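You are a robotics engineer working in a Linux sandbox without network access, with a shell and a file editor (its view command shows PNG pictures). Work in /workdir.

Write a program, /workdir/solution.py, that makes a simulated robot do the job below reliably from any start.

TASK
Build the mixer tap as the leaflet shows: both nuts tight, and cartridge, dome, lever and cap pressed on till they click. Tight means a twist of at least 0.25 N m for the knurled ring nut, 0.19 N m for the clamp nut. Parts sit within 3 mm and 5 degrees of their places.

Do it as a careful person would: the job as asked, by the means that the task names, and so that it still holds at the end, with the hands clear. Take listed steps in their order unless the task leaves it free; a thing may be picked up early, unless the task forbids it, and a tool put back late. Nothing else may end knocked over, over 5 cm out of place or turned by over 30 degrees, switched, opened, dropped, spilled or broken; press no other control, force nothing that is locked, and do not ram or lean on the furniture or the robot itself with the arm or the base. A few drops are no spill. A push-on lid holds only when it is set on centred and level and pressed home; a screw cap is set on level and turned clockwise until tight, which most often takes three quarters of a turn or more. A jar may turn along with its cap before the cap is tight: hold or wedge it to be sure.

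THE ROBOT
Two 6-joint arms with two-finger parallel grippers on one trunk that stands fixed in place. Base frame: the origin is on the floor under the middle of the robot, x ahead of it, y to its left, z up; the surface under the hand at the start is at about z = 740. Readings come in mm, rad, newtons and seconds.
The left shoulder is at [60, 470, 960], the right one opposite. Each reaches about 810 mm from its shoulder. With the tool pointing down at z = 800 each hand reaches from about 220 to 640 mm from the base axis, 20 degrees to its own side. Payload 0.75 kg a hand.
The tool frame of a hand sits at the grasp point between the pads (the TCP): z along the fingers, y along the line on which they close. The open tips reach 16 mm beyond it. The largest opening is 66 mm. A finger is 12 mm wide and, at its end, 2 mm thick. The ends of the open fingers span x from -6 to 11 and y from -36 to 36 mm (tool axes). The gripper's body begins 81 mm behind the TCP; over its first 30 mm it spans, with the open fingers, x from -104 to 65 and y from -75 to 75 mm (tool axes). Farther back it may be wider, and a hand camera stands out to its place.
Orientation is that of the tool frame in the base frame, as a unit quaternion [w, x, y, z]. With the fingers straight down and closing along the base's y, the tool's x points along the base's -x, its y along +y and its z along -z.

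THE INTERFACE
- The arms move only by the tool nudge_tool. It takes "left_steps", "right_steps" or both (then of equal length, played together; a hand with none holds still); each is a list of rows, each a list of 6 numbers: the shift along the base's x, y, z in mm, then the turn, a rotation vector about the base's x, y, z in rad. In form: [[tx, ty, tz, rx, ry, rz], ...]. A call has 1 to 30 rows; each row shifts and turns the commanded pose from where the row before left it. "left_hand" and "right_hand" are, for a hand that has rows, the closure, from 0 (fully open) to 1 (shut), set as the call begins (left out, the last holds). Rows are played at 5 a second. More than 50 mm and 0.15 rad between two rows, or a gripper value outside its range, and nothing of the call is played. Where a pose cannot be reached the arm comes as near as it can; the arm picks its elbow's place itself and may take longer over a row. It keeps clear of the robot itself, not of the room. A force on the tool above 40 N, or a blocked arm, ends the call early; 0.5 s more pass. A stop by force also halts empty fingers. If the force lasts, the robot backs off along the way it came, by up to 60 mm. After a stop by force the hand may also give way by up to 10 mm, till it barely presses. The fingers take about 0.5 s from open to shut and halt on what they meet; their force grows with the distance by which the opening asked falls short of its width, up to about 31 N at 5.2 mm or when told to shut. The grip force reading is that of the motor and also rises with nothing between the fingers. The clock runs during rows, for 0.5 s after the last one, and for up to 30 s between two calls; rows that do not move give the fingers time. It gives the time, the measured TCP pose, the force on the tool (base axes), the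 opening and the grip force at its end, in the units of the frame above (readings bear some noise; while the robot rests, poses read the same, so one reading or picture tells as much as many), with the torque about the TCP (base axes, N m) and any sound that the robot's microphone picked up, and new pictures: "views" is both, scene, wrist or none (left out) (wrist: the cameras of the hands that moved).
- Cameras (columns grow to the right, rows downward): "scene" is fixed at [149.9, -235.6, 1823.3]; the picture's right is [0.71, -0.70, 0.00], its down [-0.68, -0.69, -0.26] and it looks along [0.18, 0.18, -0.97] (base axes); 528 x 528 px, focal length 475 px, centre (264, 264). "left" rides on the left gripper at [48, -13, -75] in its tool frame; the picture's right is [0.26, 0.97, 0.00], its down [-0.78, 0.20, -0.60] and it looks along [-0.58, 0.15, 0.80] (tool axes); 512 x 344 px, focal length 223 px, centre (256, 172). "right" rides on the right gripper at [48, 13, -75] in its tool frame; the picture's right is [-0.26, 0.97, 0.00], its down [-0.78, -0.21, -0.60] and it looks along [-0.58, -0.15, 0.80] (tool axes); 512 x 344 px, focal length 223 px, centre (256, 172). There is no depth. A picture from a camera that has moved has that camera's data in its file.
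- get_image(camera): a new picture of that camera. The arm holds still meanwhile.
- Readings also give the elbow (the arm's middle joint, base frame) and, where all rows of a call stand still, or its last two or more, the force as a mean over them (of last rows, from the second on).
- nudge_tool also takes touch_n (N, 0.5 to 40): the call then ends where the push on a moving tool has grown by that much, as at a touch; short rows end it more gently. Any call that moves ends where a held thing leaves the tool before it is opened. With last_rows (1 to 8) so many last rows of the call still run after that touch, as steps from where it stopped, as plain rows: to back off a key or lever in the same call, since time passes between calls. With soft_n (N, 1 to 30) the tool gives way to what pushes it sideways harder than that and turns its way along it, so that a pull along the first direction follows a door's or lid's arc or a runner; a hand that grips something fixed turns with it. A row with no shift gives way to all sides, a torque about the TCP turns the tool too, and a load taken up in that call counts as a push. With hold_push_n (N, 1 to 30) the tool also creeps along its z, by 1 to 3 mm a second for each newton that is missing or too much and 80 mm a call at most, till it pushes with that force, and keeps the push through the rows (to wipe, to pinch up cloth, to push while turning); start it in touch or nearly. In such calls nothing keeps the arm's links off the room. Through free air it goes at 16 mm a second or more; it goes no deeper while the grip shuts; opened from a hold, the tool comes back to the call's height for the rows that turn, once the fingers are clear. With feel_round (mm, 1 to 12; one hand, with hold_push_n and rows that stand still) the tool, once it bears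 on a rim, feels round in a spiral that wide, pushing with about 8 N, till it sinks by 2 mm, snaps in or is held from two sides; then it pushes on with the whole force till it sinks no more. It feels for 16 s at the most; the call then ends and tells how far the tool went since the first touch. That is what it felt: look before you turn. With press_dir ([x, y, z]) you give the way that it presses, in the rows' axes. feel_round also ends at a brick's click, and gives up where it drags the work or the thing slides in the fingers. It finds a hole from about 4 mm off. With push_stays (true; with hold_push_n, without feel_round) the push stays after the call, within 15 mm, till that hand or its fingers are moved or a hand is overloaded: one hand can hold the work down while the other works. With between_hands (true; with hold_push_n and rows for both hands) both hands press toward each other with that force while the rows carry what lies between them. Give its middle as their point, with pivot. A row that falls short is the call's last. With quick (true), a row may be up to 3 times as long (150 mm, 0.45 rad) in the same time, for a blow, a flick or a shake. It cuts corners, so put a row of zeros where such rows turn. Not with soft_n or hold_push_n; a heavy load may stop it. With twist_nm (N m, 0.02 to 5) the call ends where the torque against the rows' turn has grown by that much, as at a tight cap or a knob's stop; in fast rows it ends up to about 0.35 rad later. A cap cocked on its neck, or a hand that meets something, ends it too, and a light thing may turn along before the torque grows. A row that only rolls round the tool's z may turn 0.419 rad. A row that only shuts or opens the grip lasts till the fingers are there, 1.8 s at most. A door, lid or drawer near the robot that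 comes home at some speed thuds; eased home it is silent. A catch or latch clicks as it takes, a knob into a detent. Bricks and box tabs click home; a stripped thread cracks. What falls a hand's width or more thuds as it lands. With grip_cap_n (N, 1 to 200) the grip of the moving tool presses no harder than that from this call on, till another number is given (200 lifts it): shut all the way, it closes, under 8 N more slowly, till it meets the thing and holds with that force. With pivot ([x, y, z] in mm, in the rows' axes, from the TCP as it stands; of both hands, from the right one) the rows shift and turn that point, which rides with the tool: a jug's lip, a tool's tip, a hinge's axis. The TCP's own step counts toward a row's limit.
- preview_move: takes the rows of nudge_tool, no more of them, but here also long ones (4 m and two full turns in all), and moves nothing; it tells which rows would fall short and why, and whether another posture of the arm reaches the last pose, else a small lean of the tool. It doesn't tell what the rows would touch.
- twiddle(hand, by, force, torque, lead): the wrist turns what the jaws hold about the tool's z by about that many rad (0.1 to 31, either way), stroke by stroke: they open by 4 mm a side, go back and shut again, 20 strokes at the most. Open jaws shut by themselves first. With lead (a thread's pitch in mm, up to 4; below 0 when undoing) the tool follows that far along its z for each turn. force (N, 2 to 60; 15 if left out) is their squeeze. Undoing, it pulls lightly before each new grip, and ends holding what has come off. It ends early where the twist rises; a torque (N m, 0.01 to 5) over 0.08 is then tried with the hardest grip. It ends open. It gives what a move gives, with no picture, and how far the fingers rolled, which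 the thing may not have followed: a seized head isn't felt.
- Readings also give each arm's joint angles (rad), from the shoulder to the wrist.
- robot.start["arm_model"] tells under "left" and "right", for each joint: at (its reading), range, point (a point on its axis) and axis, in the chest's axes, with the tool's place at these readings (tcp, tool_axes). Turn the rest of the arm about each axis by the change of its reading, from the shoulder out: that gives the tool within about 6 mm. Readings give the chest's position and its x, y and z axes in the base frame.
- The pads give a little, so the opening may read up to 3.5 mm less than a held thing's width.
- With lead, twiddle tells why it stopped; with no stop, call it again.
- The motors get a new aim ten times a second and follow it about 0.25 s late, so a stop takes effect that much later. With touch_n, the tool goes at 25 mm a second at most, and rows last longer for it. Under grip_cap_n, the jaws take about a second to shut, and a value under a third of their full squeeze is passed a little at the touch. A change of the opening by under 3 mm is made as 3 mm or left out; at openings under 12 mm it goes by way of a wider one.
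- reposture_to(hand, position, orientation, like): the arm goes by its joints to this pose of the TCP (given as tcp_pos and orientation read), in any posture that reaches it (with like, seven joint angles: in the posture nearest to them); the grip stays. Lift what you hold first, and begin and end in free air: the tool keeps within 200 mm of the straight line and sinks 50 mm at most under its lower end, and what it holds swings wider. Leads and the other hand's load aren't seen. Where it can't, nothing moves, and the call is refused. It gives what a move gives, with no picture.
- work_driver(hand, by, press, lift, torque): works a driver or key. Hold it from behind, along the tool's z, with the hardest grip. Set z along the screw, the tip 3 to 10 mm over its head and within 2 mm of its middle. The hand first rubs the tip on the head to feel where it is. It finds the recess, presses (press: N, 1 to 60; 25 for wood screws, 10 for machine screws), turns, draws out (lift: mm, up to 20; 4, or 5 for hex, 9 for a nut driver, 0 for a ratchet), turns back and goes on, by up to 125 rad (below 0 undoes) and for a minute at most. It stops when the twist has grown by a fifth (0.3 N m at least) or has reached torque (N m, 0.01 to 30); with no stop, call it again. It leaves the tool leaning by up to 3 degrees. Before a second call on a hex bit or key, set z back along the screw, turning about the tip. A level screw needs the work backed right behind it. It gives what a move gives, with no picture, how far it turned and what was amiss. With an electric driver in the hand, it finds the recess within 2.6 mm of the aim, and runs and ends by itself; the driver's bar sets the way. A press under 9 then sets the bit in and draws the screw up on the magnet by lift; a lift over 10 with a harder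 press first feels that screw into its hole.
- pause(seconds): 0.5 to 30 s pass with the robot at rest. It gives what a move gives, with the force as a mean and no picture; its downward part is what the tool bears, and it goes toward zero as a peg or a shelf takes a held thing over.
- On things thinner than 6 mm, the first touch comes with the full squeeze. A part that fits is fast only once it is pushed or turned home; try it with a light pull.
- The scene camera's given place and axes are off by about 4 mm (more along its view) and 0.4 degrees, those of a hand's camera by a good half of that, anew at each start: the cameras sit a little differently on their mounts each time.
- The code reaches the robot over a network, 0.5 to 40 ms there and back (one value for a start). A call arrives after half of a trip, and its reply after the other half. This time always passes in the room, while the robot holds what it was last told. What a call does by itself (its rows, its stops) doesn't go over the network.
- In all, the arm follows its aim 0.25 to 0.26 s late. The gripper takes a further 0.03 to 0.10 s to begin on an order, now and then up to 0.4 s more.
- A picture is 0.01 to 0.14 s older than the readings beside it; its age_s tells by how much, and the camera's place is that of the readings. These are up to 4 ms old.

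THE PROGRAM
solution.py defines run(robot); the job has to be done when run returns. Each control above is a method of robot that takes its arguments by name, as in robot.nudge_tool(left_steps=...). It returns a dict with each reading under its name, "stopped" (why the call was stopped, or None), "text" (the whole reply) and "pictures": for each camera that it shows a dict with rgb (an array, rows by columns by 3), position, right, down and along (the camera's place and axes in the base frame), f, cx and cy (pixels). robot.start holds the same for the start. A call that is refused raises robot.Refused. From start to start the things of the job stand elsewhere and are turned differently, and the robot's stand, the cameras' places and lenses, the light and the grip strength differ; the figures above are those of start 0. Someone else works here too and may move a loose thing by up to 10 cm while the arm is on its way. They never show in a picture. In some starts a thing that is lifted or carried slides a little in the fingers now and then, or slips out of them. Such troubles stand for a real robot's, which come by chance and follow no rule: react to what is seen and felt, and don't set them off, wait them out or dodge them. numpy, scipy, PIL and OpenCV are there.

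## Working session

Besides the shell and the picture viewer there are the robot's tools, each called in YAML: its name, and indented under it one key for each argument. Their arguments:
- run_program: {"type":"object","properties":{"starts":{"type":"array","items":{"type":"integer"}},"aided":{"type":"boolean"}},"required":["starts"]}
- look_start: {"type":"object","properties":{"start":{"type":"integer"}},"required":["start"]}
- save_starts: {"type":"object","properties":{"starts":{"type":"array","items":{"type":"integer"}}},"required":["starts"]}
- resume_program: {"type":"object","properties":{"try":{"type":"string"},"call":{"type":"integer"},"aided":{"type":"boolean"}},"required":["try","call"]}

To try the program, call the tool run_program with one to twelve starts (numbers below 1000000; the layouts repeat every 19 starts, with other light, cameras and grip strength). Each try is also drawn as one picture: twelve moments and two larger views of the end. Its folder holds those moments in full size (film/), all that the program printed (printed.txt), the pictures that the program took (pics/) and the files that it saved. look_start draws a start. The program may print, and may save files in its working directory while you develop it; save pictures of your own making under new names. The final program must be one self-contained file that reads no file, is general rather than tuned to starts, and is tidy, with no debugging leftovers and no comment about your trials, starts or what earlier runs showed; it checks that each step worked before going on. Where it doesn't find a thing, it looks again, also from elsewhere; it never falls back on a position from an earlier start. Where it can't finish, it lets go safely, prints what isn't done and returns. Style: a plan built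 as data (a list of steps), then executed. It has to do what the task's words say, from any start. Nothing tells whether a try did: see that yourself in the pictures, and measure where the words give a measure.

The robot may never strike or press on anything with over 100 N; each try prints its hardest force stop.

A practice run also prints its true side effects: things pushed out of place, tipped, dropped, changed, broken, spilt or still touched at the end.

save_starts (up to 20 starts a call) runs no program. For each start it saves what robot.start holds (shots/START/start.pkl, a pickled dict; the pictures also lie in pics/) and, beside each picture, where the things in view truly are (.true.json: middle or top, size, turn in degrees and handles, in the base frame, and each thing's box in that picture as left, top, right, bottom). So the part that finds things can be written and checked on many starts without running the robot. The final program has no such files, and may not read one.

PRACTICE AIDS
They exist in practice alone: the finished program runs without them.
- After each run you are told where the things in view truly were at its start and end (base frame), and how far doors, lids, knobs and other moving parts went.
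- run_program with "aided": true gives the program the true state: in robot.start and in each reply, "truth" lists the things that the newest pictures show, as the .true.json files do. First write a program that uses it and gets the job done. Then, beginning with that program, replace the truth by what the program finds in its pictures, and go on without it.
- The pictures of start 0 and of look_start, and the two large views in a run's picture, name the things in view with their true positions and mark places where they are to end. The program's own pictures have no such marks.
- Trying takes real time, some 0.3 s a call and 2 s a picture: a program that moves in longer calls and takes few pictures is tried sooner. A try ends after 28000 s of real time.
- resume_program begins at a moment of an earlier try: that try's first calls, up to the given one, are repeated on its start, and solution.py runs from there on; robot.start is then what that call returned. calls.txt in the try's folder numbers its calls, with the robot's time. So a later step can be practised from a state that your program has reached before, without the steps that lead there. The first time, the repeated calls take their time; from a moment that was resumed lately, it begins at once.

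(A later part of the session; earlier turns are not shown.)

run_program:
  starts: [230,231,232,233,234,235,236,237,238,239]

```text
start 230: the program ran to its end; ended at 1488 s after 716 calls; force stops 0; side effects: none; picture: runs/062_start230/film.png
truly, at the start (base frame, mm): base seal middle [416.0, 26.0, 765.0], turned -90.0 degrees; base ring middle [516.0, 26.0, 762.0], turned -90.0 degrees; slide ring middle [416.0, 111.0, 766.0], turned -90.0 degrees; swivel spout middle [620.0, -309.0, 761.0], turned 80.0 degrees; slide ring middle [516.0, 111.0, 766.0], turned -90.0 degrees; limiter ring middle [355.0, -174.0, 755.0], turned -112.0 degrees; knurled ring nut middle [367.0, 229.0, 758.0], turned 103.0 degrees; tap cartridge middle [461.0, -214.0, 790.0], turned -90.0 degrees; clamp nut middle [504.0, 218.0, 766.0], turned -47.0 degrees; dome cover middle [461.0, -289.0, 772.0], turned -90.0 degrees; mixer lever middle [398.0, -333.0, 769.0], turned 0.0 degrees; lever cap middle [450.0, -433.0, 761.0], turned 7.0 degrees; tap body middle [491.0, -99.0, 820.0], turned -90.0 degrees; tap parts board middle [466.0, -99.0, 760.0], turned -90.0 degrees
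truly, at the end (base frame, mm): base seal middle [492.0, -99.0, 772.0], turned -160.0 degrees; base ring middle [492.0, -99.0, 781.0], turned -134.0 degrees; swivel spout middle [406.0, -99.0, 825.0], turned -90.0 degrees; slide ring middle [492.0, -99.0, 790.0], turned 165.0 degrees; limiter ring middle [493.0, -98.0, 897.0], turned -52.0 degrees; knurled ring nut middle [492.0, -99.0, 863.0], turned 66.0 degrees; clamp nut middle [492.0, -99.0, 883.0], turned -143.0 degrees; dome cover middle [492.0, -99.0, 886.0], turned 135.0 degrees; mixer lever middle [448.0, -98.0, 921.0], turned -90.0 degrees; lever cap middle [492.0, -98.0, 935.0], turned 112.0 degrees; cup divider middle [493.0, 534.0, 806.0], turned -90.0 degrees; brown mailer left inner wall middle [408.0, -583.0, 741.0], turned to 0.0 degrees (shut 90.0, open 0.0); brown mailer left front ear middle [319.0, -661.0, 741.0], turned to -0.0 degrees (shut 90.0, open 0.0); brown mailer left wall top middle [408.0, -617.0, 741.0], turned to 0.0 degrees (shut 90.0, open 0.0); fudge box middle [496.0, -512.0, 749.0], turned -3.0 degrees; brown mailer left outer wall middle [408.0, -652.0, 741.0], turned to -0.0 degrees (shut 90.0, open 0.0)
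truly, parts that move: brown mailer left inner wall turns from 90 (shut) to 0 (open) degrees: 0 at the start, 0 to 0 on the way, 0 at the end; brown mailer left front ear turns from 90 (shut) to 0 (open) degrees: -0 at the start, -0 to -0 on the way, -0 at the end; brown mailer left wall top turns from 90 (shut) to 0 (open) degrees: 0 at the start, 0 to 0 on the way, 0 at the end; brown mailer left outer wall turns from 90 (shut) to 0 (open) degrees: -0 at the start, -0 to -0 on the way, -0 at the end; brown mailer left lid wing turns from 90 (shut) to 0 (open) degrees: 0 at the start, 0 to 0 on the way, 0 at the end; brown mailer left back ear turns from 90 (shut) to 0 (open) degrees: 0 at the start, 0 to 0 on the way, 0 at the end; brown mailer front wall turns from 90 (shut) to 0 (open) degrees: 0 at the start, 0 to 0 on the way, 0 at the end
the tap is built

start 231: the program ran to its end; ended at 1482 s after 720 calls; force stops 0; side effects: none; picture: runs/062_start231/film.png
truly, at the start (base frame, mm): base seal middle [416.0, 26.0, 765.0], turned -90.0 degrees; base ring middle [516.0, 26.0, 762.0], turned -90.0 degrees; slide ring middle [416.0, 111.0, 766.0], turned -90.0 degrees; swivel spout middle [528.0, -300.0, 787.0], turned 0.0 degrees; slide ring middle [516.0, 111.0, 766.0], turned -90.0 degrees; limiter ring middle [355.0, -235.0, 755.0], turned -83.0 degrees; knurled ring nut middle [406.0, 233.0, 762.0], turned 97.0 degrees; tap cartridge middle [385.0, -62.0, 773.0], turned -18.0 degrees; clamp nut middle [498.0, 251.0, 762.0], turned -75.0 degrees; dome cover middle [346.0, -133.0, 767.0], turned -46.0 degrees; mixer lever middle [390.0, -370.0, 769.0], turned -36.0 degrees; lever cap middle [486.0, -461.0, 745.0],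 turned 178.0 degrees; tap body middle [491.0, -99.0, 820.0], turned -90.0 degrees; tap parts board middle [466.0, -99.0, 760.0], turned -90.0 degrees; fudge box middle [496.0, -512.0, 749.0], turned -3.0 degrees
truly, at the end (base frame, mm): base ring middle [491.0, -99.0, 781.0], turned 135.0 degrees; swivel spout middle [406.0, -98.0, 825.0], turned -91.0 degrees; knurled ring nut middle [492.0, -98.0, 863.0], turned 73.0 degrees; clamp nut middle [492.0, -98.0, 883.0], turned -11.0 degrees; dome cover middle [492.0, -98.0, 886.0], turned -46.0 degrees; mixer lever middle [447.0, -99.0, 921.0], turned -89.0 degrees; lever cap middle [491.0, -99.0, 935.0], turned -72.0 degrees; cup divider middle [493.0, 534.0, 806.0], turned -90.0 degrees; brown mailer left inner wall middle [409.0, -583.0, 741.0], turned to 0.0 degrees (shut 90.0, open 0.0); brown mailer left front ear middle [320.0, -661.0, 741.0], turned to -0.0 degrees (shut 90.0, open 0.0); brown mailer left wall top middle [409.0, -617.0, 741.0], turned to 0.0 degrees (shut 90.0, open 0.0); fudge box middle [496.0, -512.0, 749.0], turned -3.0 degrees; brown mailer left outer wall middle [409.0, -652.0, 741.0], turned to -0.0 degrees (shut 90.0, open 0.0); brown mailer left back ear middle [498.0, -661.0, 741.0], turned to 0.0 degrees (shut 90.0, open 0.0)
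truly, parts that move: brown mailer left inner wall turns from 90 (shut) to 0 (open) degrees: 0 at the start, 0 to 0 on the way, 0 at the end; brown mailer left front ear turns from 90 (shut) to 0 (open) degrees: -0 at the start, -0 to -0 on the way, -0 at the end; brown mailer left wall top turns from 90 (shut) to 0 (open) degrees: 0 at the start, 0 to 0 on the way, 0 at the end; brown mailer left outer wall turns from 90 (shut) to 0 (open) degrees: -0 at the start, -0 to -0 on the way, -0 at the end; brown mailer left back ear turns from 90 (shut) to 0 (open) degrees: 0 at the start, 0 to 0 on the way, 0 at the end
the tap is built

start 232: the program ran to its end; ended at 1345 s after 656 calls; force stops 0; side effects: none; picture: runs/062_start232/film.png
truly, at the start (base frame, mm): base seal middle [416.0, 26.0, 765.0], turned -90.0 degrees; base ring middle [516.0, 26.0, 762.0], turned -90.0 degrees; slide ring middle [416.0, 111.0, 766.0], turned -90.0 degrees; swivel spout middle [528.0, -300.0, 787.0], turned 0.0 degrees; slide ring middle [516.0, 111.0, 766.0], turned -90.0 degrees; limiter ring middle [346.0, -57.0, 752.0], turned -60.0 degrees; knurled ring nut middle [570.0, 226.0, 757.0], turned 75.0 degrees; tap cartridge middle [402.0, -128.0, 774.0], turned -3.0 degrees; clamp nut middle [488.0, 238.0, 766.0], turned 87.0 degrees; dome cover middle [461.0, -289.0, 772.0], turned -90.0 degrees; mixer lever middle [398.0, -333.0, 769.0], turned 0.0 degrees; lever cap middle [400.0, -429.0, 761.0], turned 91.0 degrees; tap body middle [491.0, -99.0, 820.0], turned -90.0 degrees; tap parts board middle [466.0, -99.0, 760.0], turned -90.0 degrees; fudge box middle [496.0, -512.0, 749.0], turned -3.0 degrees
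truly, at the end (base frame, mm): base seal middle [491.0, -99.0, 772.0], turned -179.0 degrees; base ring middle [491.0, -99.0, 781.0], turned -178.0 degrees; slide ring middle [492.0, -99.0, 853.0], turned 164.0 degrees; swivel spout middle [405.0, -99.0, 825.0], turned -90.0 degrees; slide ring middle [492.0, -100.0, 790.0], turned -152.0 degrees; limiter ring middle [491.0, -99.0, 897.0], turned -79.0 degrees; knurled ring nut middle [491.0, -99.0, 863.0], turned 166.0 degrees; clamp nut middle [491.0, -99.0, 883.0], turned 94.0 degrees; dome cover middle [491.0, -99.0, 886.0], turned -90.0 degrees; mixer lever middle [447.0, -98.0, 921.0], turned -92.0 degrees; lever cap middle [491.0, -99.0, 935.0], turned -164.0 degrees; cup divider middle [493.0, 534.0, 806.0], turned -90.0 degrees; brown mailer left inner wall middle [408.0, -583.0, 741.0], turned to 0.0 degrees (shut 90.0, open 0.0); brown mailer left front ear middle [319.0, -661.0, 741.0], turned to -0.0 degrees (shut 90.0, open 0.0); brown mailer left wall top middle [408.0, -617.0, 741.0], turned to 0.0 degrees (shut 90.0, open 0.0); fudge box middle [496.0, -512.0, 749.0], turned -3.0 degrees
truly, parts that move: brown mailer left inner wall turns from 90 (shut) to 0 (open) degrees: 0 at the start, 0 to 0 on the way, 0 at the end; brown mailer left front ear turns from 90 (shut) to 0 (open) degrees: -0 at the start, -0 to -0 on the way, -0 at the end; brown mailer left wall top turns from 90 (shut) to 0 (open) degrees: 0 at the start, 0 to 0 on the way, 0 at the end; brown mailer left outer wall turns from 90 (shut) to 0 (open) degrees: -0 at the start, -0 to -0 on the way, -0 at the end
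the tap is built

start 233: the program ran to its end; ended at 1290 s after 605 calls; force stops 0; side effects: none; picture: runs/062_start233/film.png
truly, at the start (base frame, mm): base seal middle [316.0, 76.0, 765.0], turned -90.0 degrees; base ring middle [416.0, 76.0, 762.0], turned -90.0 degrees; slide ring middle [316.0, 161.0, 766.0], turned -90.0 degrees; swivel spout middle [516.0, -279.0, 761.0], turned 84.0 degrees; slide ring middle [416.0, 161.0, 766.0], turned -90.0 degrees; limiter ring middle [293.0, -38.0, 760.0], turned 125.0 degrees; knurled ring nut middle [304.0, 286.0, 762.0], turned 98.0 degrees; tap cartridge middle [297.0, -153.0, 773.0], turned -148.0 degrees; clamp nut middle [400.0, 275.0, 766.0], turned -167.0 degrees; dome cover middle [402.0, -400.0, 768.0], turned 82.0 degrees; mixer lever middle [247.0, -270.0, 769.0], turned -102.0 degrees; lever cap middle [384.0, -185.0, 761.0], turned -170.0 degrees; fudge box middle [396.0, -462.0, 749.0], turned -3.0 degrees; brown mailer left inner wall middle [308.0, -533.0, 741.0], turned to 0.0 degrees (shut 90.0, open 0.0); brown mailer left wall top middle [308.0, -567.0, 741.0], turned to 0.0 degrees (shut 90.0, open 0.0); tap body middle [391.0, -49.0, 820.0], turned -90.0 degrees
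truly, at the end (base frame, mm): base ring middle [390.0, -46.0, 781.0], turned 25.0 degrees; swivel spout middle [304.0, -47.0, 825.0], turned -90.0 degrees; limiter ring middle [390.0, -46.0, 897.0], turned 155.0 degrees; knurled ring nut middle [390.0, -46.0, 863.0], turned -165.0 degrees; tap cartridge middle [390.0, -46.0, 888.0], turned 84.0 degrees; clamp nut middle [390.0, -46.0, 883.0], turned -119.0 degrees; dome cover middle [390.0, -46.0, 886.0], turned -15.0 degrees; mixer lever middle [346.0, -46.0, 921.0], turned -91.0 degrees; lever cap middle [390.0, -46.0, 935.0], turned -169.0 degrees; brown mailer left inner wall middle [308.0, -533.0, 741.0], turned to 0.0 degrees (shut 90.0, open 0.0); brown mailer left wall top middle [308.0, -567.0, 741.0], turned to 0.0 degrees (shut 90.0, open 0.0); fudge box middle [396.0, -462.0, 749.0], turned -3.0 degrees; brown mailer left front ear middle [219.0, -611.0, 741.0], turned to -0.0 degrees (shut 90.0, open 0.0); brown mailer left outer wall middle [308.0, -602.0, 741.0], turned to -0.0 degrees (shut 90.0, open 0.0); brown mailer left back ear middle [398.0, -611.0, 741.0], turned to 0.0 degrees (shut 90.0, open 0.0); brown mailer front wall middle [218.0, -727.0, 741.0], turned to 0.0 degrees (shut 90.0, open 0.0)
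truly, parts that move: brown mailer left inner wall turns from 90 (shut) to 0 (open) degrees: 0 at the start, 0 to 0 on the way, 0 at the end; brown mailer left wall top turns from 90 (shut) to 0 (open) degrees: 0 at the start, 0 to 0 on the way, 0 at the end; brown mailer left front ear turns from 90 (shut) to 0 (open) degrees: -0 at the start, -0 to -0 on the way, -0 at the end; brown mailer left outer wall turns from 90 (shut) to 0 (open) degrees: -0 at the start, -0 to -0 on the way, -0 at the end; brown mailer left lid wing turns from 90 (shut) to 0 (open) degrees: 0 at the start, 0 to 0 on the way, 0 at the end; brown mailer left back ear turns from 90 (shut) to 0 (open) degrees: 0 at the start, 0 to 0 on the way, 0 at the end; brown mailer front wall turns from 90 (shut) to 0 (open) degrees: 0 at the start, 0 to 0 on the way, 0 at the end
the tap is built

start 234: the program ran to its end; ended at 1392 s after 711 calls; force stops 0; side effects: none; picture: runs/062_start234/film.png
truly, at the start (base frame, mm): base seal middle [416.0, 76.0, 765.0], turned -90.0 degrees; base ring middle [371.0, -6.0, 762.0], turned 152.0 degrees; slide ring middle [416.0, 161.0, 766.0], turned -90.0 degrees; swivel spout middle [553.0, -265.0, 787.0], turned -5.0 degrees; slide ring middle [516.0, 161.0, 766.0], turned -90.0 degrees; limiter ring middle [458.0, -304.0, 760.0], turned -28.0 degrees; knurled ring nut middle [412.0, 270.0, 762.0], turned 71.0 degrees; tap cartridge middle [389.0, -93.0, 774.0], turned 69.0 degrees; clamp nut middle [561.0, 241.0, 766.0], turned -81.0 degrees; dome cover middle [461.0, -239.0, 772.0], turned -90.0 degrees; mixer lever middle [325.0, -210.0, 755.0], turned -157.0 degrees; lever cap middle [414.0, -398.0, 753.0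], turned -151.0 degrees; tap body middle [491.0, -49.0, 820.0], turned -90.0 degrees; tap parts board middle [466.0, -49.0, 760.0], turned -90.0 degrees
truly, at the end (base frame, mm): base seal middle [492.0, -49.0, 772.0], turned -137.0 degrees; base ring middle [493.0, -48.0, 781.0], turned -163.0 degrees; swivel spout middle [407.0, -48.0, 825.0], turned -91.0 degrees; slide ring middle [494.0, -48.0, 790.0], turned 179.0 degrees; knurled ring nut middle [493.0, -48.0, 863.0], turned 3.0 degrees; clamp nut middle [493.0, -48.0, 883.0], turned 162.0 degrees; dome cover middle [493.0, -48.0, 886.0], turned 151.0 degrees; mixer lever middle [449.0, -48.0, 921.0], turned -90.0 degrees; lever cap middle [493.0, -48.0, 935.0], turned -145.0 degrees; brown mailer left front ear middle [319.0, -611.0, 741.0], turned to -0.0 degrees (shut 90.0, open 0.0); brown mailer left inner wall middle [408.0, -533.0, 741.0], turned to 0.0 degrees (shut 90.0, open 0.0); brown mailer left wall top middle [408.0, -567.0, 741.0], turned to 0.0 degrees (shut 90.0, open 0.0); brown mailer left outer wall middle [408.0, -602.0, 741.0], turned to -0.0 degrees (shut 90.0, open 0.0); fudge box middle [496.0, -462.0, 749.0], turned -3.0 degrees; brown mailer front wall middle [318.0, -727.0, 741.0], turned to 0.0 degrees (shut 90.0, open 0.0); brown mailer left back ear middle [498.0, -611.0, 741.0], turned to 0.0 degrees (shut 90.0, open 0.0)
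truly, parts that move: brown mailer left front ear turns from 90 (shut) to 0 (open) degrees: -0 at the start, -0 to -0 on the way, -0 at the end; brown mailer left inner wall turns from 90 (shut) to 0 (open) degrees: 0 at the start, 0 to 0 on the way, 0 at the end; brown mailer left wall top turns from 90 (shut) to 0 (open) degrees: 0 at the start, 0 to 0 on the way, 0 at the end; brown mailer left outer wall turns from 90 (shut) to 0 (open) degrees: -0 at the start, -0 to -0 on the way, -0 at the end; brown mailer left lid wing turns from 90 (shut) to 0 (open) degrees: 0 at the start, 0 to 0 on the way, 0 at the end; brown mailer left back ear turns from 90 (shut) to 0 (open) degrees: 0 at the start, 0 to 0 on the way, 0 at the end; brown mailer front wall turns from 90 (shut) to 0 (open) degrees: 0 at the start, 0 to 0 on the way, 0 at the end
the tap is built

start 235: the program ran to its end; ended at 1456 s after 691 calls; force stops 0; side effects: none; picture: runs/062_start235/film.png
truly, at the start (base frame, mm): base seal middle [416.0, 26.0, 765.0], turned -90.0 degrees; base ring middle [516.0, 26.0, 762.0], turned -90.0 degrees; slide ring middle [416.0, 111.0, 766.0], turned -90.0 degrees; swivel spout middle [528.0, -300.0, 787.0], turned 0.0 degrees; slide ring middle [516.0, 111.0, 766.0], turned -90.0 degrees; limiter ring middle [372.0, -129.0, 760.0], turned 43.0 degrees; knurled ring nut middle [364.0, 239.0, 756.0], turned -168.0 degrees; tap cartridge middle [461.0, -214.0, 790.0], turned -90.0 degrees; clamp nut middle [446.0, 208.0, 766.0], turned 25.0 degrees; dome cover middle [461.0, -289.0, 772.0], turned -90.0 degrees; mixer lever middle [398.0, -333.0, 769.0], turned 0.0 degrees; lever cap middle [516.0, -457.0, 745.0],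 turned -12.0 degrees; tap body middle [491.0, -99.0, 820.0], turned -90.0 degrees; tap parts board middle [466.0, -99.0, 760.0], turned -90.0 degrees; fudge box middle [496.0, -512.0, 749.0], turned -3.0 degrees; leaflet middle [697.0, -200.0, 873.0], turned -92.0 degrees
truly, at the end (base frame, mm): base seal middle [492.0, -99.0, 772.0], turned -178.0 degrees; base ring middle [492.0, -98.0, 781.0], turned 179.0 degrees; swivel spout middle [406.0, -98.0, 825.0], turned -91.0 degrees; slide ring middle [492.0, -98.0, 790.0], turned 119.0 degrees; limiter ring middle [492.0, -98.0, 897.0], turned -3.0 degrees; knurled ring nut middle [492.0, -98.0, 863.0], turned 32.0 degrees; clamp nut middle [492.0, -98.0, 883.0], turned 45.0 degrees; dome cover middle [492.0, -98.0, 886.0], turned -58.0 degrees; mixer lever middle [448.0, -100.0, 921.0], turned -88.0 degrees; lever cap middle [492.0, -98.0, 935.0], turned -63.0 degrees; cup divider middle [493.0, 534.0, 806.0], turned -90.0 degrees; brown mailer left inner wall middle [408.0, -583.0, 741.0], turned to 0.0 degrees (shut 90.0, open 0.0); brown mailer left front ear middle [319.0, -661.0, 741.0], turned to -0.0 degrees (shut 90.0, open 0.0); brown mailer left wall top middle [408.0, -617.0, 741.0], turned to 0.0 degrees (shut 90.0, open 0.0); fudge box middle [496.0, -512.0, 749.0], turned -3.0 degrees; brown mailer left outer wall middle [408.0, -652.0, 741.0], turned to -0.0 degrees (shut 90.0, open 0.0)
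truly, parts that move: brown mailer left inner wall turns from 90 (shut) to 0 (open) degrees: 0 at the start, 0 to 0 on the way, 0 at the end; brown mailer left front ear turns from 90 (shut) to 0 (open) degrees: -0 at the start, -0 to -0 on the way, -0 at the end; brown mailer left wall top turns from 90 (shut) to 0 (open) degrees: 0 at the start, 0 to 0 on the way, 0 at the end; brown mailer left outer wall turns from 90 (shut) to 0 (open) degrees: -0 at the start, -0 to -0 on the way, -0 at the end; brown mailer left back ear turns from 90 (shut) to 0 (open) degrees: 0 at the start, 0 to 0 on the way, 0 at the end
fit the spout: the right arm was stopped: stopped in row 12 (right hand): the held thing left the tool; the commanded pose is now the measured one
fit the spout: the right arm was stopped: stopped in row 10 (right hand): the held thing left the tool; the commanded pose is now the measured one
the tap is built

start 236: the program ran to its end; ended at 1376 s after 674 calls; force stops 0; side effects: none; picture: runs/062_start236/film.png
truly, at the start (base frame, mm): base seal middle [416.0, 26.0, 765.0], turned -90.0 degrees; base ring middle [516.0, 26.0, 762.0], turned -90.0 degrees; slide ring middle [416.0, 111.0, 766.0], turned -90.0 degrees; swivel spout middle [528.0, -300.0, 787.0], turned 0.0 degrees; slide ring middle [516.0, 111.0, 766.0], turned -90.0 degrees; limiter ring middle [346.0, -141.0, 752.0], turned 100.0 degrees; knurled ring nut middle [376.0, 220.0, 762.0], turned 76.0 degrees; tap cartridge middle [387.0, -66.0, 774.0], turned 124.0 degrees; clamp nut middle [531.0, 252.0, 762.0], turned 48.0 degrees; dome cover middle [461.0, -289.0, 772.0], turned -90.0 degrees; mixer lever middle [398.0, -333.0, 769.0], turned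 0.0 degrees; lever cap middle [461.0, -420.0, 761.0], turned -13.0 degrees; tap body middle [491.0, -99.0, 820.0], turned -90.0 degrees; tap parts board middle [466.0, -99.0, 760.0], turned -90.0 degrees
truly, at the end (base frame, mm): base ring middle [491.0, -99.0, 781.0], turned -30.0 degrees; swivel spout middle [406.0, -98.0, 825.0], turned -91.0 degrees; clamp nut middle [491.0, -99.0, 883.0], turned 136.0 degrees; cup divider middle [493.0, 534.0, 806.0], turned -90.0 degrees; brown mailer left inner wall middle [409.0, -583.0, 741.0], turned to 0.0 degrees (shut 90.0, open 0.0); brown mailer left front ear middle [320.0, -661.0, 741.0], turned to -0.0 degrees (shut 90.0, open 0.0); brown mailer left wall top middle [409.0, -617.0, 741.0], turned to 0.0 degrees (shut 90.0, open 0.0); fudge box middle [496.0, -512.0, 749.0], turned -3.0 degrees; brown mailer left outer wall middle [409.0, -652.0, 741.0], turned to -0.0 degrees (shut 90.0, open 0.0); brown mailer left back ear middle [498.0, -661.0, 741.0], turned to 0.0 degrees (shut 90.0, open 0.0)
truly, parts that move: brown mailer left inner wall turns from 90 (shut) to 0 (open) degrees: 0 at the start, 0 to 0 on the way, 0 at the end; brown mailer left front ear turns from 90 (shut) to 0 (open) degrees: -0 at the start, -0 to -0 on the way, -0 at the end; brown mailer left wall top turns from 90 (shut) to 0 (open) degrees: 0 at the start, 0 to 0 on the way, 0 at the end; brown mailer left outer wall turns from 90 (shut) to 0 (open) degrees: -0 at the start, -0 to -0 on the way, -0 at the end; brown mailer left back ear turns from 90 (shut) to 0 (open) degrees: 0 at the start, 0 to 0 on the way, 0 at the end; brown mailer left lid wing turns from 90 (shut) to 0 (open) degrees: 0 at the start, 0 to 0 on the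 way, 0 at the end
find the parts: the board is not in sight
find the parts: the board is not in sight
find the parts: the board is not in sight
find the parts: the board is not in sight
find the parts: the board is not in sight
fit the lower slide ring: the slide ring does not go on
make room for the spout: the right arm was stopped: stopped in row 5 (right hand): the held thing left the tool; the commanded pose is now the measured one
the tap is built

start 237: the program ran to its end; ended at 1242 s after 592 calls; force stops 0; side effects: none; picture: runs/062_start237/film.png
truly, at the start (base frame, mm): base seal middle [366.0, 126.0, 765.0], turned -90.0 degrees; base ring middle [479.0, 137.0, 762.0], turned 172.0 degrees; slide ring middle [366.0, 211.0, 766.0], turned -90.0 degrees; swivel spout middle [478.0, -200.0, 787.0], turned 0.0 degrees; slide ring middle [466.0, 211.0, 766.0], turned -90.0 degrees; limiter ring middle [348.0, -114.0, 760.0], turned -90.0 degrees; knurled ring nut middle [410.0, 337.0, 762.0], turned 41.0 degrees; tap cartridge middle [411.0, -114.0, 790.0], turned -90.0 degrees; clamp nut middle [515.0, 347.0, 760.0], turned 75.0 degrees; dome cover middle [297.0, -43.0, 767.0], turned -118.0 degrees; mixer lever middle [348.0, -233.0, 769.0], turned 0.0 degrees; lever cap middle [377.0, -336.0, 761.0], turned 123.0 degrees; tap body middle [441.0, 1.0, 820.0], turned -90.0 degrees; tap parts board middle [416.0, 1.0, 760.0], turned -90.0 degrees; cup divider middle [443.0, 634.0, 806.0], turned -90.0 degrees; glass peg middle [601.0, 617.0, 815.0], turned -90.0 degrees
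truly, at the end (base frame, mm): base ring middle [441.0, 1.0, 781.0], turned 144.0 degrees; slide ring middle [441.0, 1.0, 790.0], turned -82.0 degrees; swivel spout middle [355.0, 2.0, 825.0], turned -91.0 degrees; slide ring middle [442.0, 0.0, 853.0], turned -137.0 degrees; limiter ring middle [441.0, 1.0, 897.0], turned 179.0 degrees; knurled ring nut middle [441.0, 1.0, 863.0], turned 47.0 degrees; tap cartridge middle [441.0, 1.0, 888.0], turned 177.0 degrees; clamp nut middle [441.0, 1.0, 883.0], turned 112.0 degrees; dome cover middle [441.0, 1.0, 886.0], turned 74.0 degrees; mixer lever middle [397.0, 1.0, 921.0], turned -90.0 degrees; lever cap middle [441.0, 1.0, 935.0], turned 19.0 degrees; brown mailer left front ear middle [269.0, -561.0, 741.0], turned to -0.0 degrees (shut 90.0, open 0.0); brown mailer left inner wall middle [358.0, -483.0, 741.0], turned to 0.0 degrees (shut 90.0, open 0.0); brown mailer left wall top middle [358.0, -517.0, 741.0], turned to 0.0 degrees (shut 90.0, open 0.0); brown mailer left outer wall middle [358.0, -552.0, 741.0], turned to -0.0 degrees (shut 90.0, open 0.0); fudge box middle [446.0, -412.0, 749.0], turned -3.0 degrees
truly, parts that move: brown mailer left front ear turns from 90 (shut) to 0 (open) degrees: -0 at the start, -0 to -0 on the way, -0 at the end; brown mailer left inner wall turns from 90 (shut) to 0 (open) degrees: 0 at the start, 0 to 0 on the way, 0 at the end; brown mailer left wall top turns from 90 (shut) to 0 (open) degrees: 0 at the start, 0 to 0 on the way, 0 at the end; brown mailer left outer wall turns from 90 (shut) to 0 (open) degrees: -0 at the start, -0 to -0 on the way, -0 at the end
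the tap is built

start 238: the program ran to its end; ended at 479 s after 189 calls; force stops 0; side effects: none; picture: runs/062_start238/film.png
truly, at the start (base frame, mm): base seal middle [416.0, 26.0, 765.0], turned -90.0 degrees; base ring middle [577.0, 38.0, 760.0], turned 89.0 degrees; slide ring middle [416.0, 111.0, 766.0], turned -90.0 degrees; swivel spout middle [528.0, -300.0, 787.0], turned 0.0 degrees; slide ring middle [516.0, 111.0, 766.0], turned -90.0 degrees; limiter ring middle [382.0, -70.0, 760.0], turned -131.0 degrees; knurled ring nut middle [432.0, 247.0, 760.0], turned -146.0 degrees; tap cartridge middle [380.0, -161.0, 774.0], turned -54.0 degrees; clamp nut middle [555.0, 187.0, 766.0], turned 47.0 degrees; dome cover middle [461.0, -289.0, 772.0], turned -90.0 degrees; mixer lever middle [398.0, -333.0, 769.0], turned 0.0 degrees; lever cap middle [458.0, -407.0, 761.0], turned -111.0 degrees; tap body middle [491.0, -99.0, 820.0], turned -90.0 degrees; fudge box middle [496.0, -512.0, 749.0], turned -3.0 degrees; tap parts board middle [466.0, -99.0, 760.0], turned -90.0 degrees; brown mailer left inner wall middle [408.0, -583.0, 741.0], turned to 0.0 degrees (shut 90.0, open 0.0)
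truly, at the end (base frame, mm): base seal middle [491.0, -99.0, 772.0], turned 179.0 degrees; base ring middle [617.0, -28.0, 746.0], turned 80.0 degrees; slide ring middle [416.0, 111.0, 766.0], turned -90.0 degrees; swivel spout middle [528.0, -300.0, 787.0], turned 0.0 degrees; slide ring middle [516.0, 111.0, 766.0], turned -90.0 degrees; limiter ring middle [382.0, -70.0, 760.0], turned -131.0 degrees; knurled ring nut middle [432.0, 247.0, 759.0], turned -146.0 degrees; tap cartridge middle [390.0, -191.0, 790.0], turned -111.0 degrees; clamp nut middle [555.0, 187.0, 766.0], turned 47.0 degrees; dome cover middle [461.0, -289.0, 772.0], turned -90.0 degrees; mixer lever middle [398.0, -333.0, 769.0], turned 0.0 degrees; lever cap middle [458.0, -407.0, 761.0], turned -111.0 degrees; cup divider middle [493.0, 534.0, 806.0], turned -90.0 degrees; brown mailer left inner wall middle [408.0, -583.0, 741.0], turned to 0.0 degrees (shut 90.0, open 0.0); brown mailer left front ear middle [319.0, -661.0, 741.0], turned to -0.0 degrees (shut 90.0, open 0.0); brown mailer left wall top middle [408.0, -617.0, 741.0], turned to 0.0 degrees (shut 90.0, open 0.0)
truly, parts that move: brown mailer left inner wall turns from 90 (shut) to 0 (open) degrees: 0 at the start, 0 to 0 on the way, 0 at the end; brown mailer left front ear turns from 90 (shut) to 0 (open) degrees: -0 at the start, -0 to -0 on the way, -0 at the end; brown mailer left wall top turns from 90 (shut) to 0 (open) degrees: 0 at the start, 0 to 0 on the way, 0 at the end; brown mailer left outer wall turns from 90 (shut) to 0 (open) degrees: -0 at the start, -0 to -0 on the way, -0 at the end
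fit the base ring: there is no way to take hold of the base ring
fit the base ring: there is no way to take hold of the base ring
fit the base ring: there is no way to take hold of the base ring
fit the base ring: there is no way to take hold of the base ring
fit the base ring: there is no way to take hold of the base ring
fit the base ring: there is no way to take hold of the base ring
not done: fit the base ring; fit the lower slide ring; make room for the spout; fit the spout; fit the upper slide ring; start the ring nut; point the spout to the front; tighten the ring nut; check the spout's heading; set the cartridge in; click the cartridge home; start the clamp nut; tighten the clamp nut; fit the limiter ring; set the dome on; click the dome home; set the lever on; click the lever home; set the cap on; click the cap home; take the hands away

start 239: the program ran to its end; ended at 1440 s after 724 calls; force stops 0; side effects: none; picture: runs/062_start239/film.png
truly, at the start (base frame, mm): base seal middle [416.0, 76.0, 765.0], turned -90.0 degrees; base ring middle [516.0, 76.0, 762.0], turned -90.0 degrees; slide ring middle [416.0, 161.0, 766.0], turned -90.0 degrees; swivel spout middle [562.0, -319.0, 772.0], turned 5.0 degrees; slide ring middle [516.0, 161.0, 766.0], turned -90.0 degrees; limiter ring middle [384.0, -64.0, 760.0], turned -65.0 degrees; knurled ring nut middle [416.0, 296.0, 760.0], turned 142.0 degrees; tap cartridge middle [461.0, -164.0, 790.0], turned -90.0 degrees; clamp nut middle [542.0, 237.0, 766.0], turned -45.0 degrees; dome cover middle [461.0, -239.0, 772.0], turned -90.0 degrees; mixer lever middle [337.0, -175.0, 760.0], turned -143.0 degrees; lever cap middle [371.0, -354.0, 761.0], turned -134.0 degrees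; tap body middle [491.0, -49.0, 820.0], turned -90.0 degrees; tap parts board middle [466.0, -49.0, 760.0], turned -90.0 degrees; fudge box middle [496.0, -462.0, 749.0], turned -3.0 degrees
truly, at the end (base frame, mm): base seal middle [494.0, -47.0, 772.0], turned -123.0 degrees; base ring middle [494.0, -47.0, 781.0], turned -91.0 degrees; slide ring middle [494.0, -48.0, 790.0], turned -107.0 degrees; swivel spout middle [409.0, -46.0, 825.0], turned -91.0 degrees; clamp nut middle [495.0, -47.0, 883.0], turned -92.0 degrees; dome cover middle [495.0, -47.0, 886.0], turned 106.0 degrees; mixer lever middle [451.0, -45.0, 921.0], turned -92.0 degrees; lever cap middle [495.0, -47.0, 935.0], turned 84.0 degrees; brown mailer left front ear middle [319.0, -611.0, 741.0], turned to -0.0 degrees (shut 90.0, open 0.0); brown mailer left inner wall middle [408.0, -533.0, 741.0], turned to 0.0 degrees (shut 90.0, open 0.0); brown mailer left wall top middle [408.0, -567.0, 741.0], turned to 0.0 degrees (shut 90.0, open 0.0); brown mailer left outer wall middle [408.0, -602.0, 741.0], turned to -0.0 degrees (shut 90.0, open 0.0); fudge box middle [496.0, -462.0, 749.0], turned -3.0 degrees; brown mailer front wall middle [318.0, -727.0, 741.0], turned to 0.0 degrees (shut 90.0, open 0.0); brown mailer left back ear middle [498.0, -611.0, 741.0], turned to 0.0 degrees (shut 90.0, open 0.0); brown mailer middle [409.0, -727.0, 741.0], turned -90.0 degrees
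truly, parts that move: brown mailer left front ear turns from 90 (shut) to 0 (open) degrees: -0 at the start, -0 to -0 on the way, -0 at the end; brown mailer left inner wall turns from 90 (shut) to 0 (open) degrees: 0 at the start, 0 to 0 on the way, 0 at the end; brown mailer left wall top turns from 90 (shut) to 0 (open) degrees: 0 at the start, 0 to 0 on the way, 0 at the end; brown mailer left outer wall turns from 90 (shut) to 0 (open) degrees: -0 at the start, -0 to -0 on the way, -0 at the end; brown mailer left back ear turns from 90 (shut) to 0 (open) degrees: 0 at the start, 0 to 0 on the way, 0 at the end; brown mailer left lid wing turns from 90 (shut) to 0 (open) degrees: 0 at the start, 0 to 0 on the way, 0 at the end; brown mailer front wall turns from 90 (shut) to 0 (open) degrees: 0 at the start, 0 to 0 on the way, 0 at the end
the tap is built
```

View /workdir/runs/062_start236/film.png

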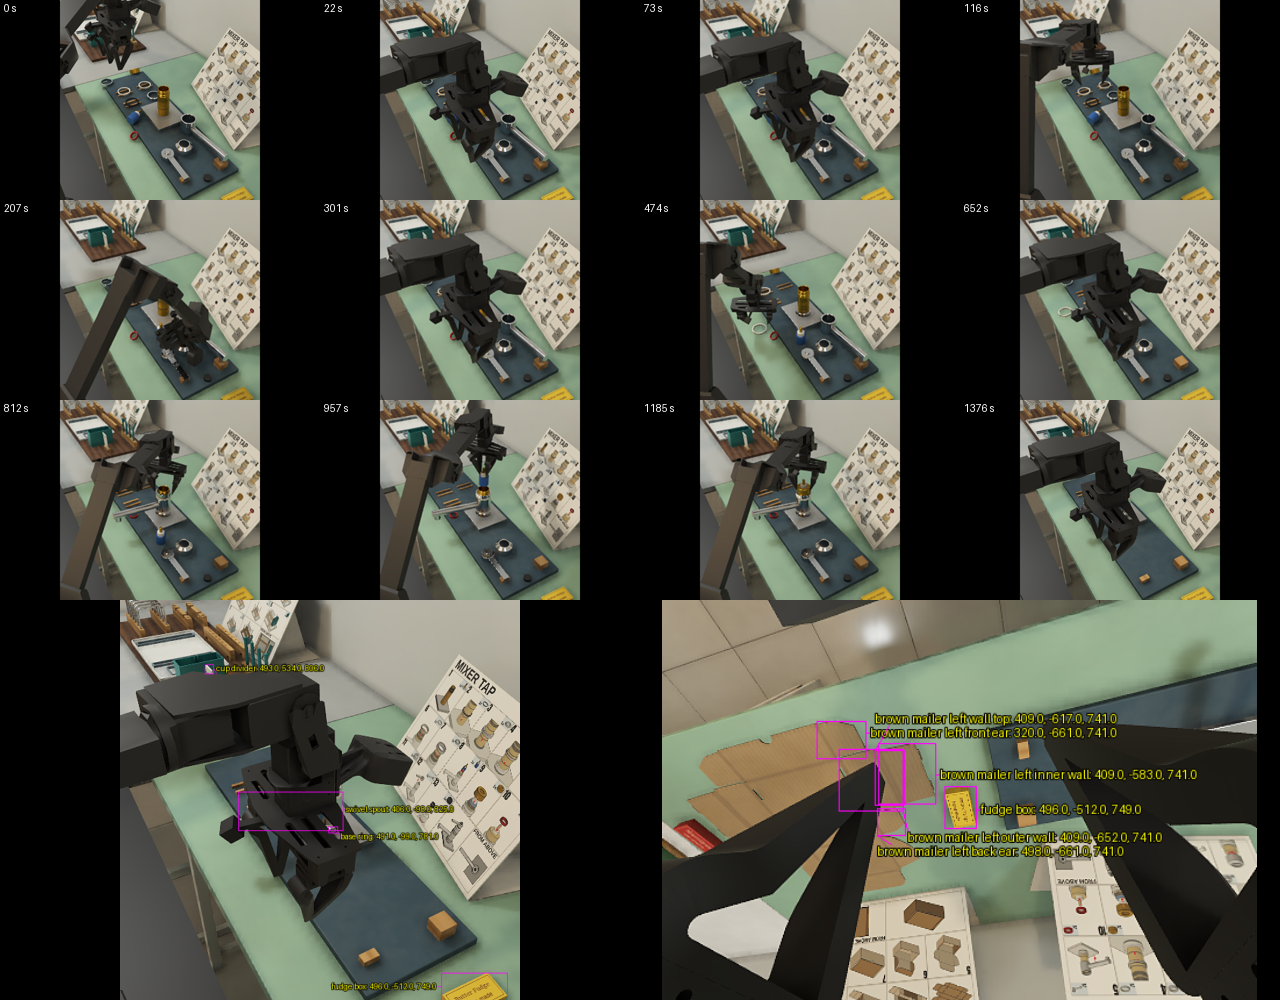

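View /workdir/runs/062_start238/film.png

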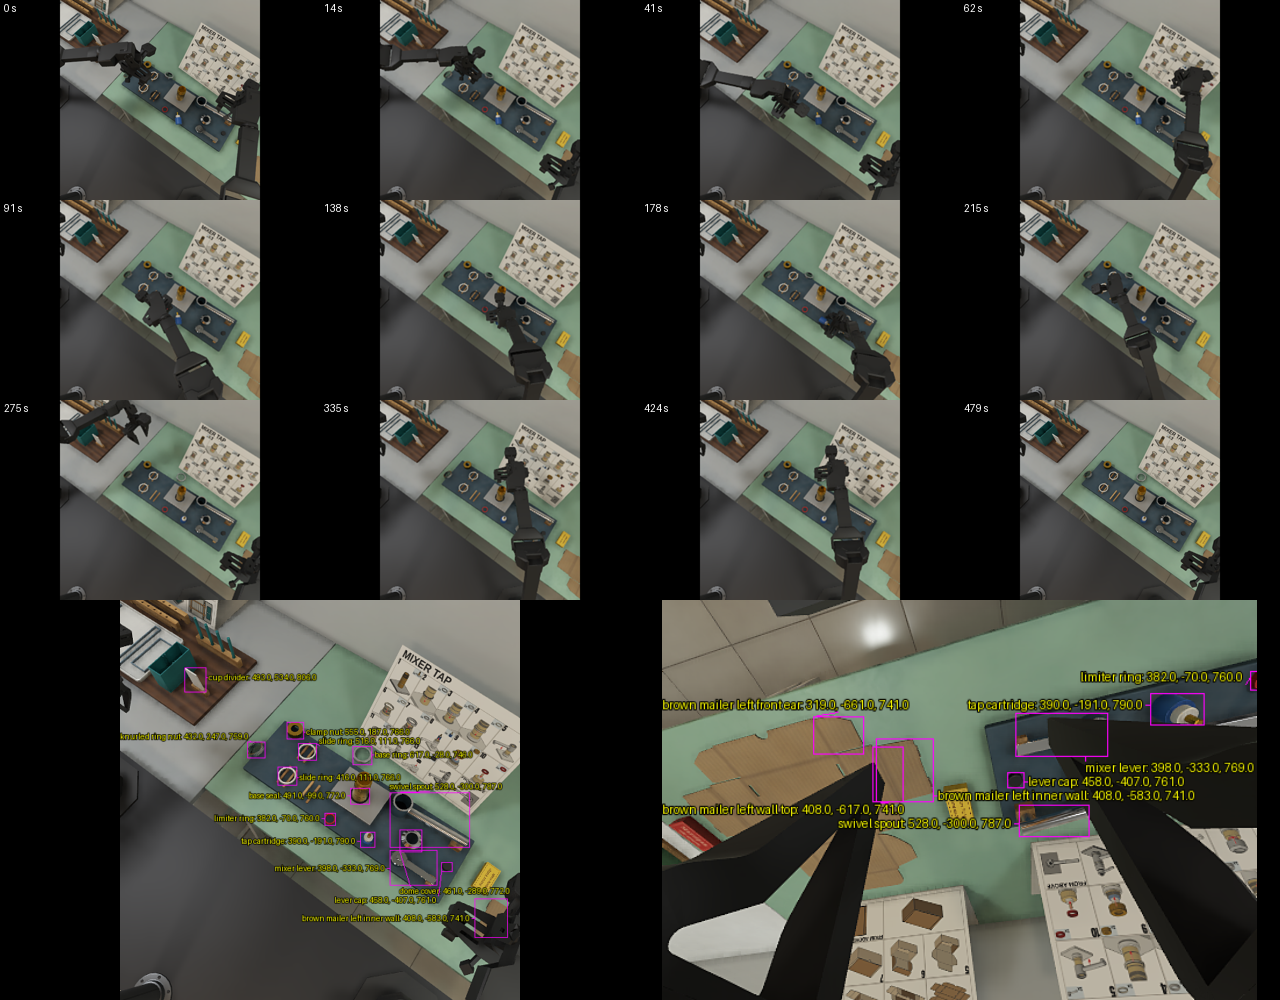

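```bash
cd /workdir/runs/062_start236; ls; ls film; ls pics | wc -l; ls pics | tail -8; tail -12 calls.txt | cut -c1-220
```

```text
calls.txt
film
film.png
pics
printed.txt
solution.py
00_0s.png
01_22s.png
02_73s.png
03_116s.png
04_207s.png
05_301s.png
06_474s.png
07_652s.png
08_812s.png
09_957s.png
10_1185s.png
11_1376s.png
214
682_right.json
682_right.png
693_right.json
693_right.png
708_right.json
708_right.png
717_right.json
717_right.png
663 1357.5 s nudge_tool
664 1358.3 s nudge_tool
665 1360.8 s nudge_tool
666 1361.7 s nudge_tool
667 1363.2 s nudge_tool
668 1364.8 s nudge_tool
669 1366.3 s nudge_tool
670 1367.2 s nudge_tool
671 1368.5 s nudge_tool
672 1370.0 s nudge_tool
673 1371.3 s nudge_tool
674 1376.4 s nudge_tool
```

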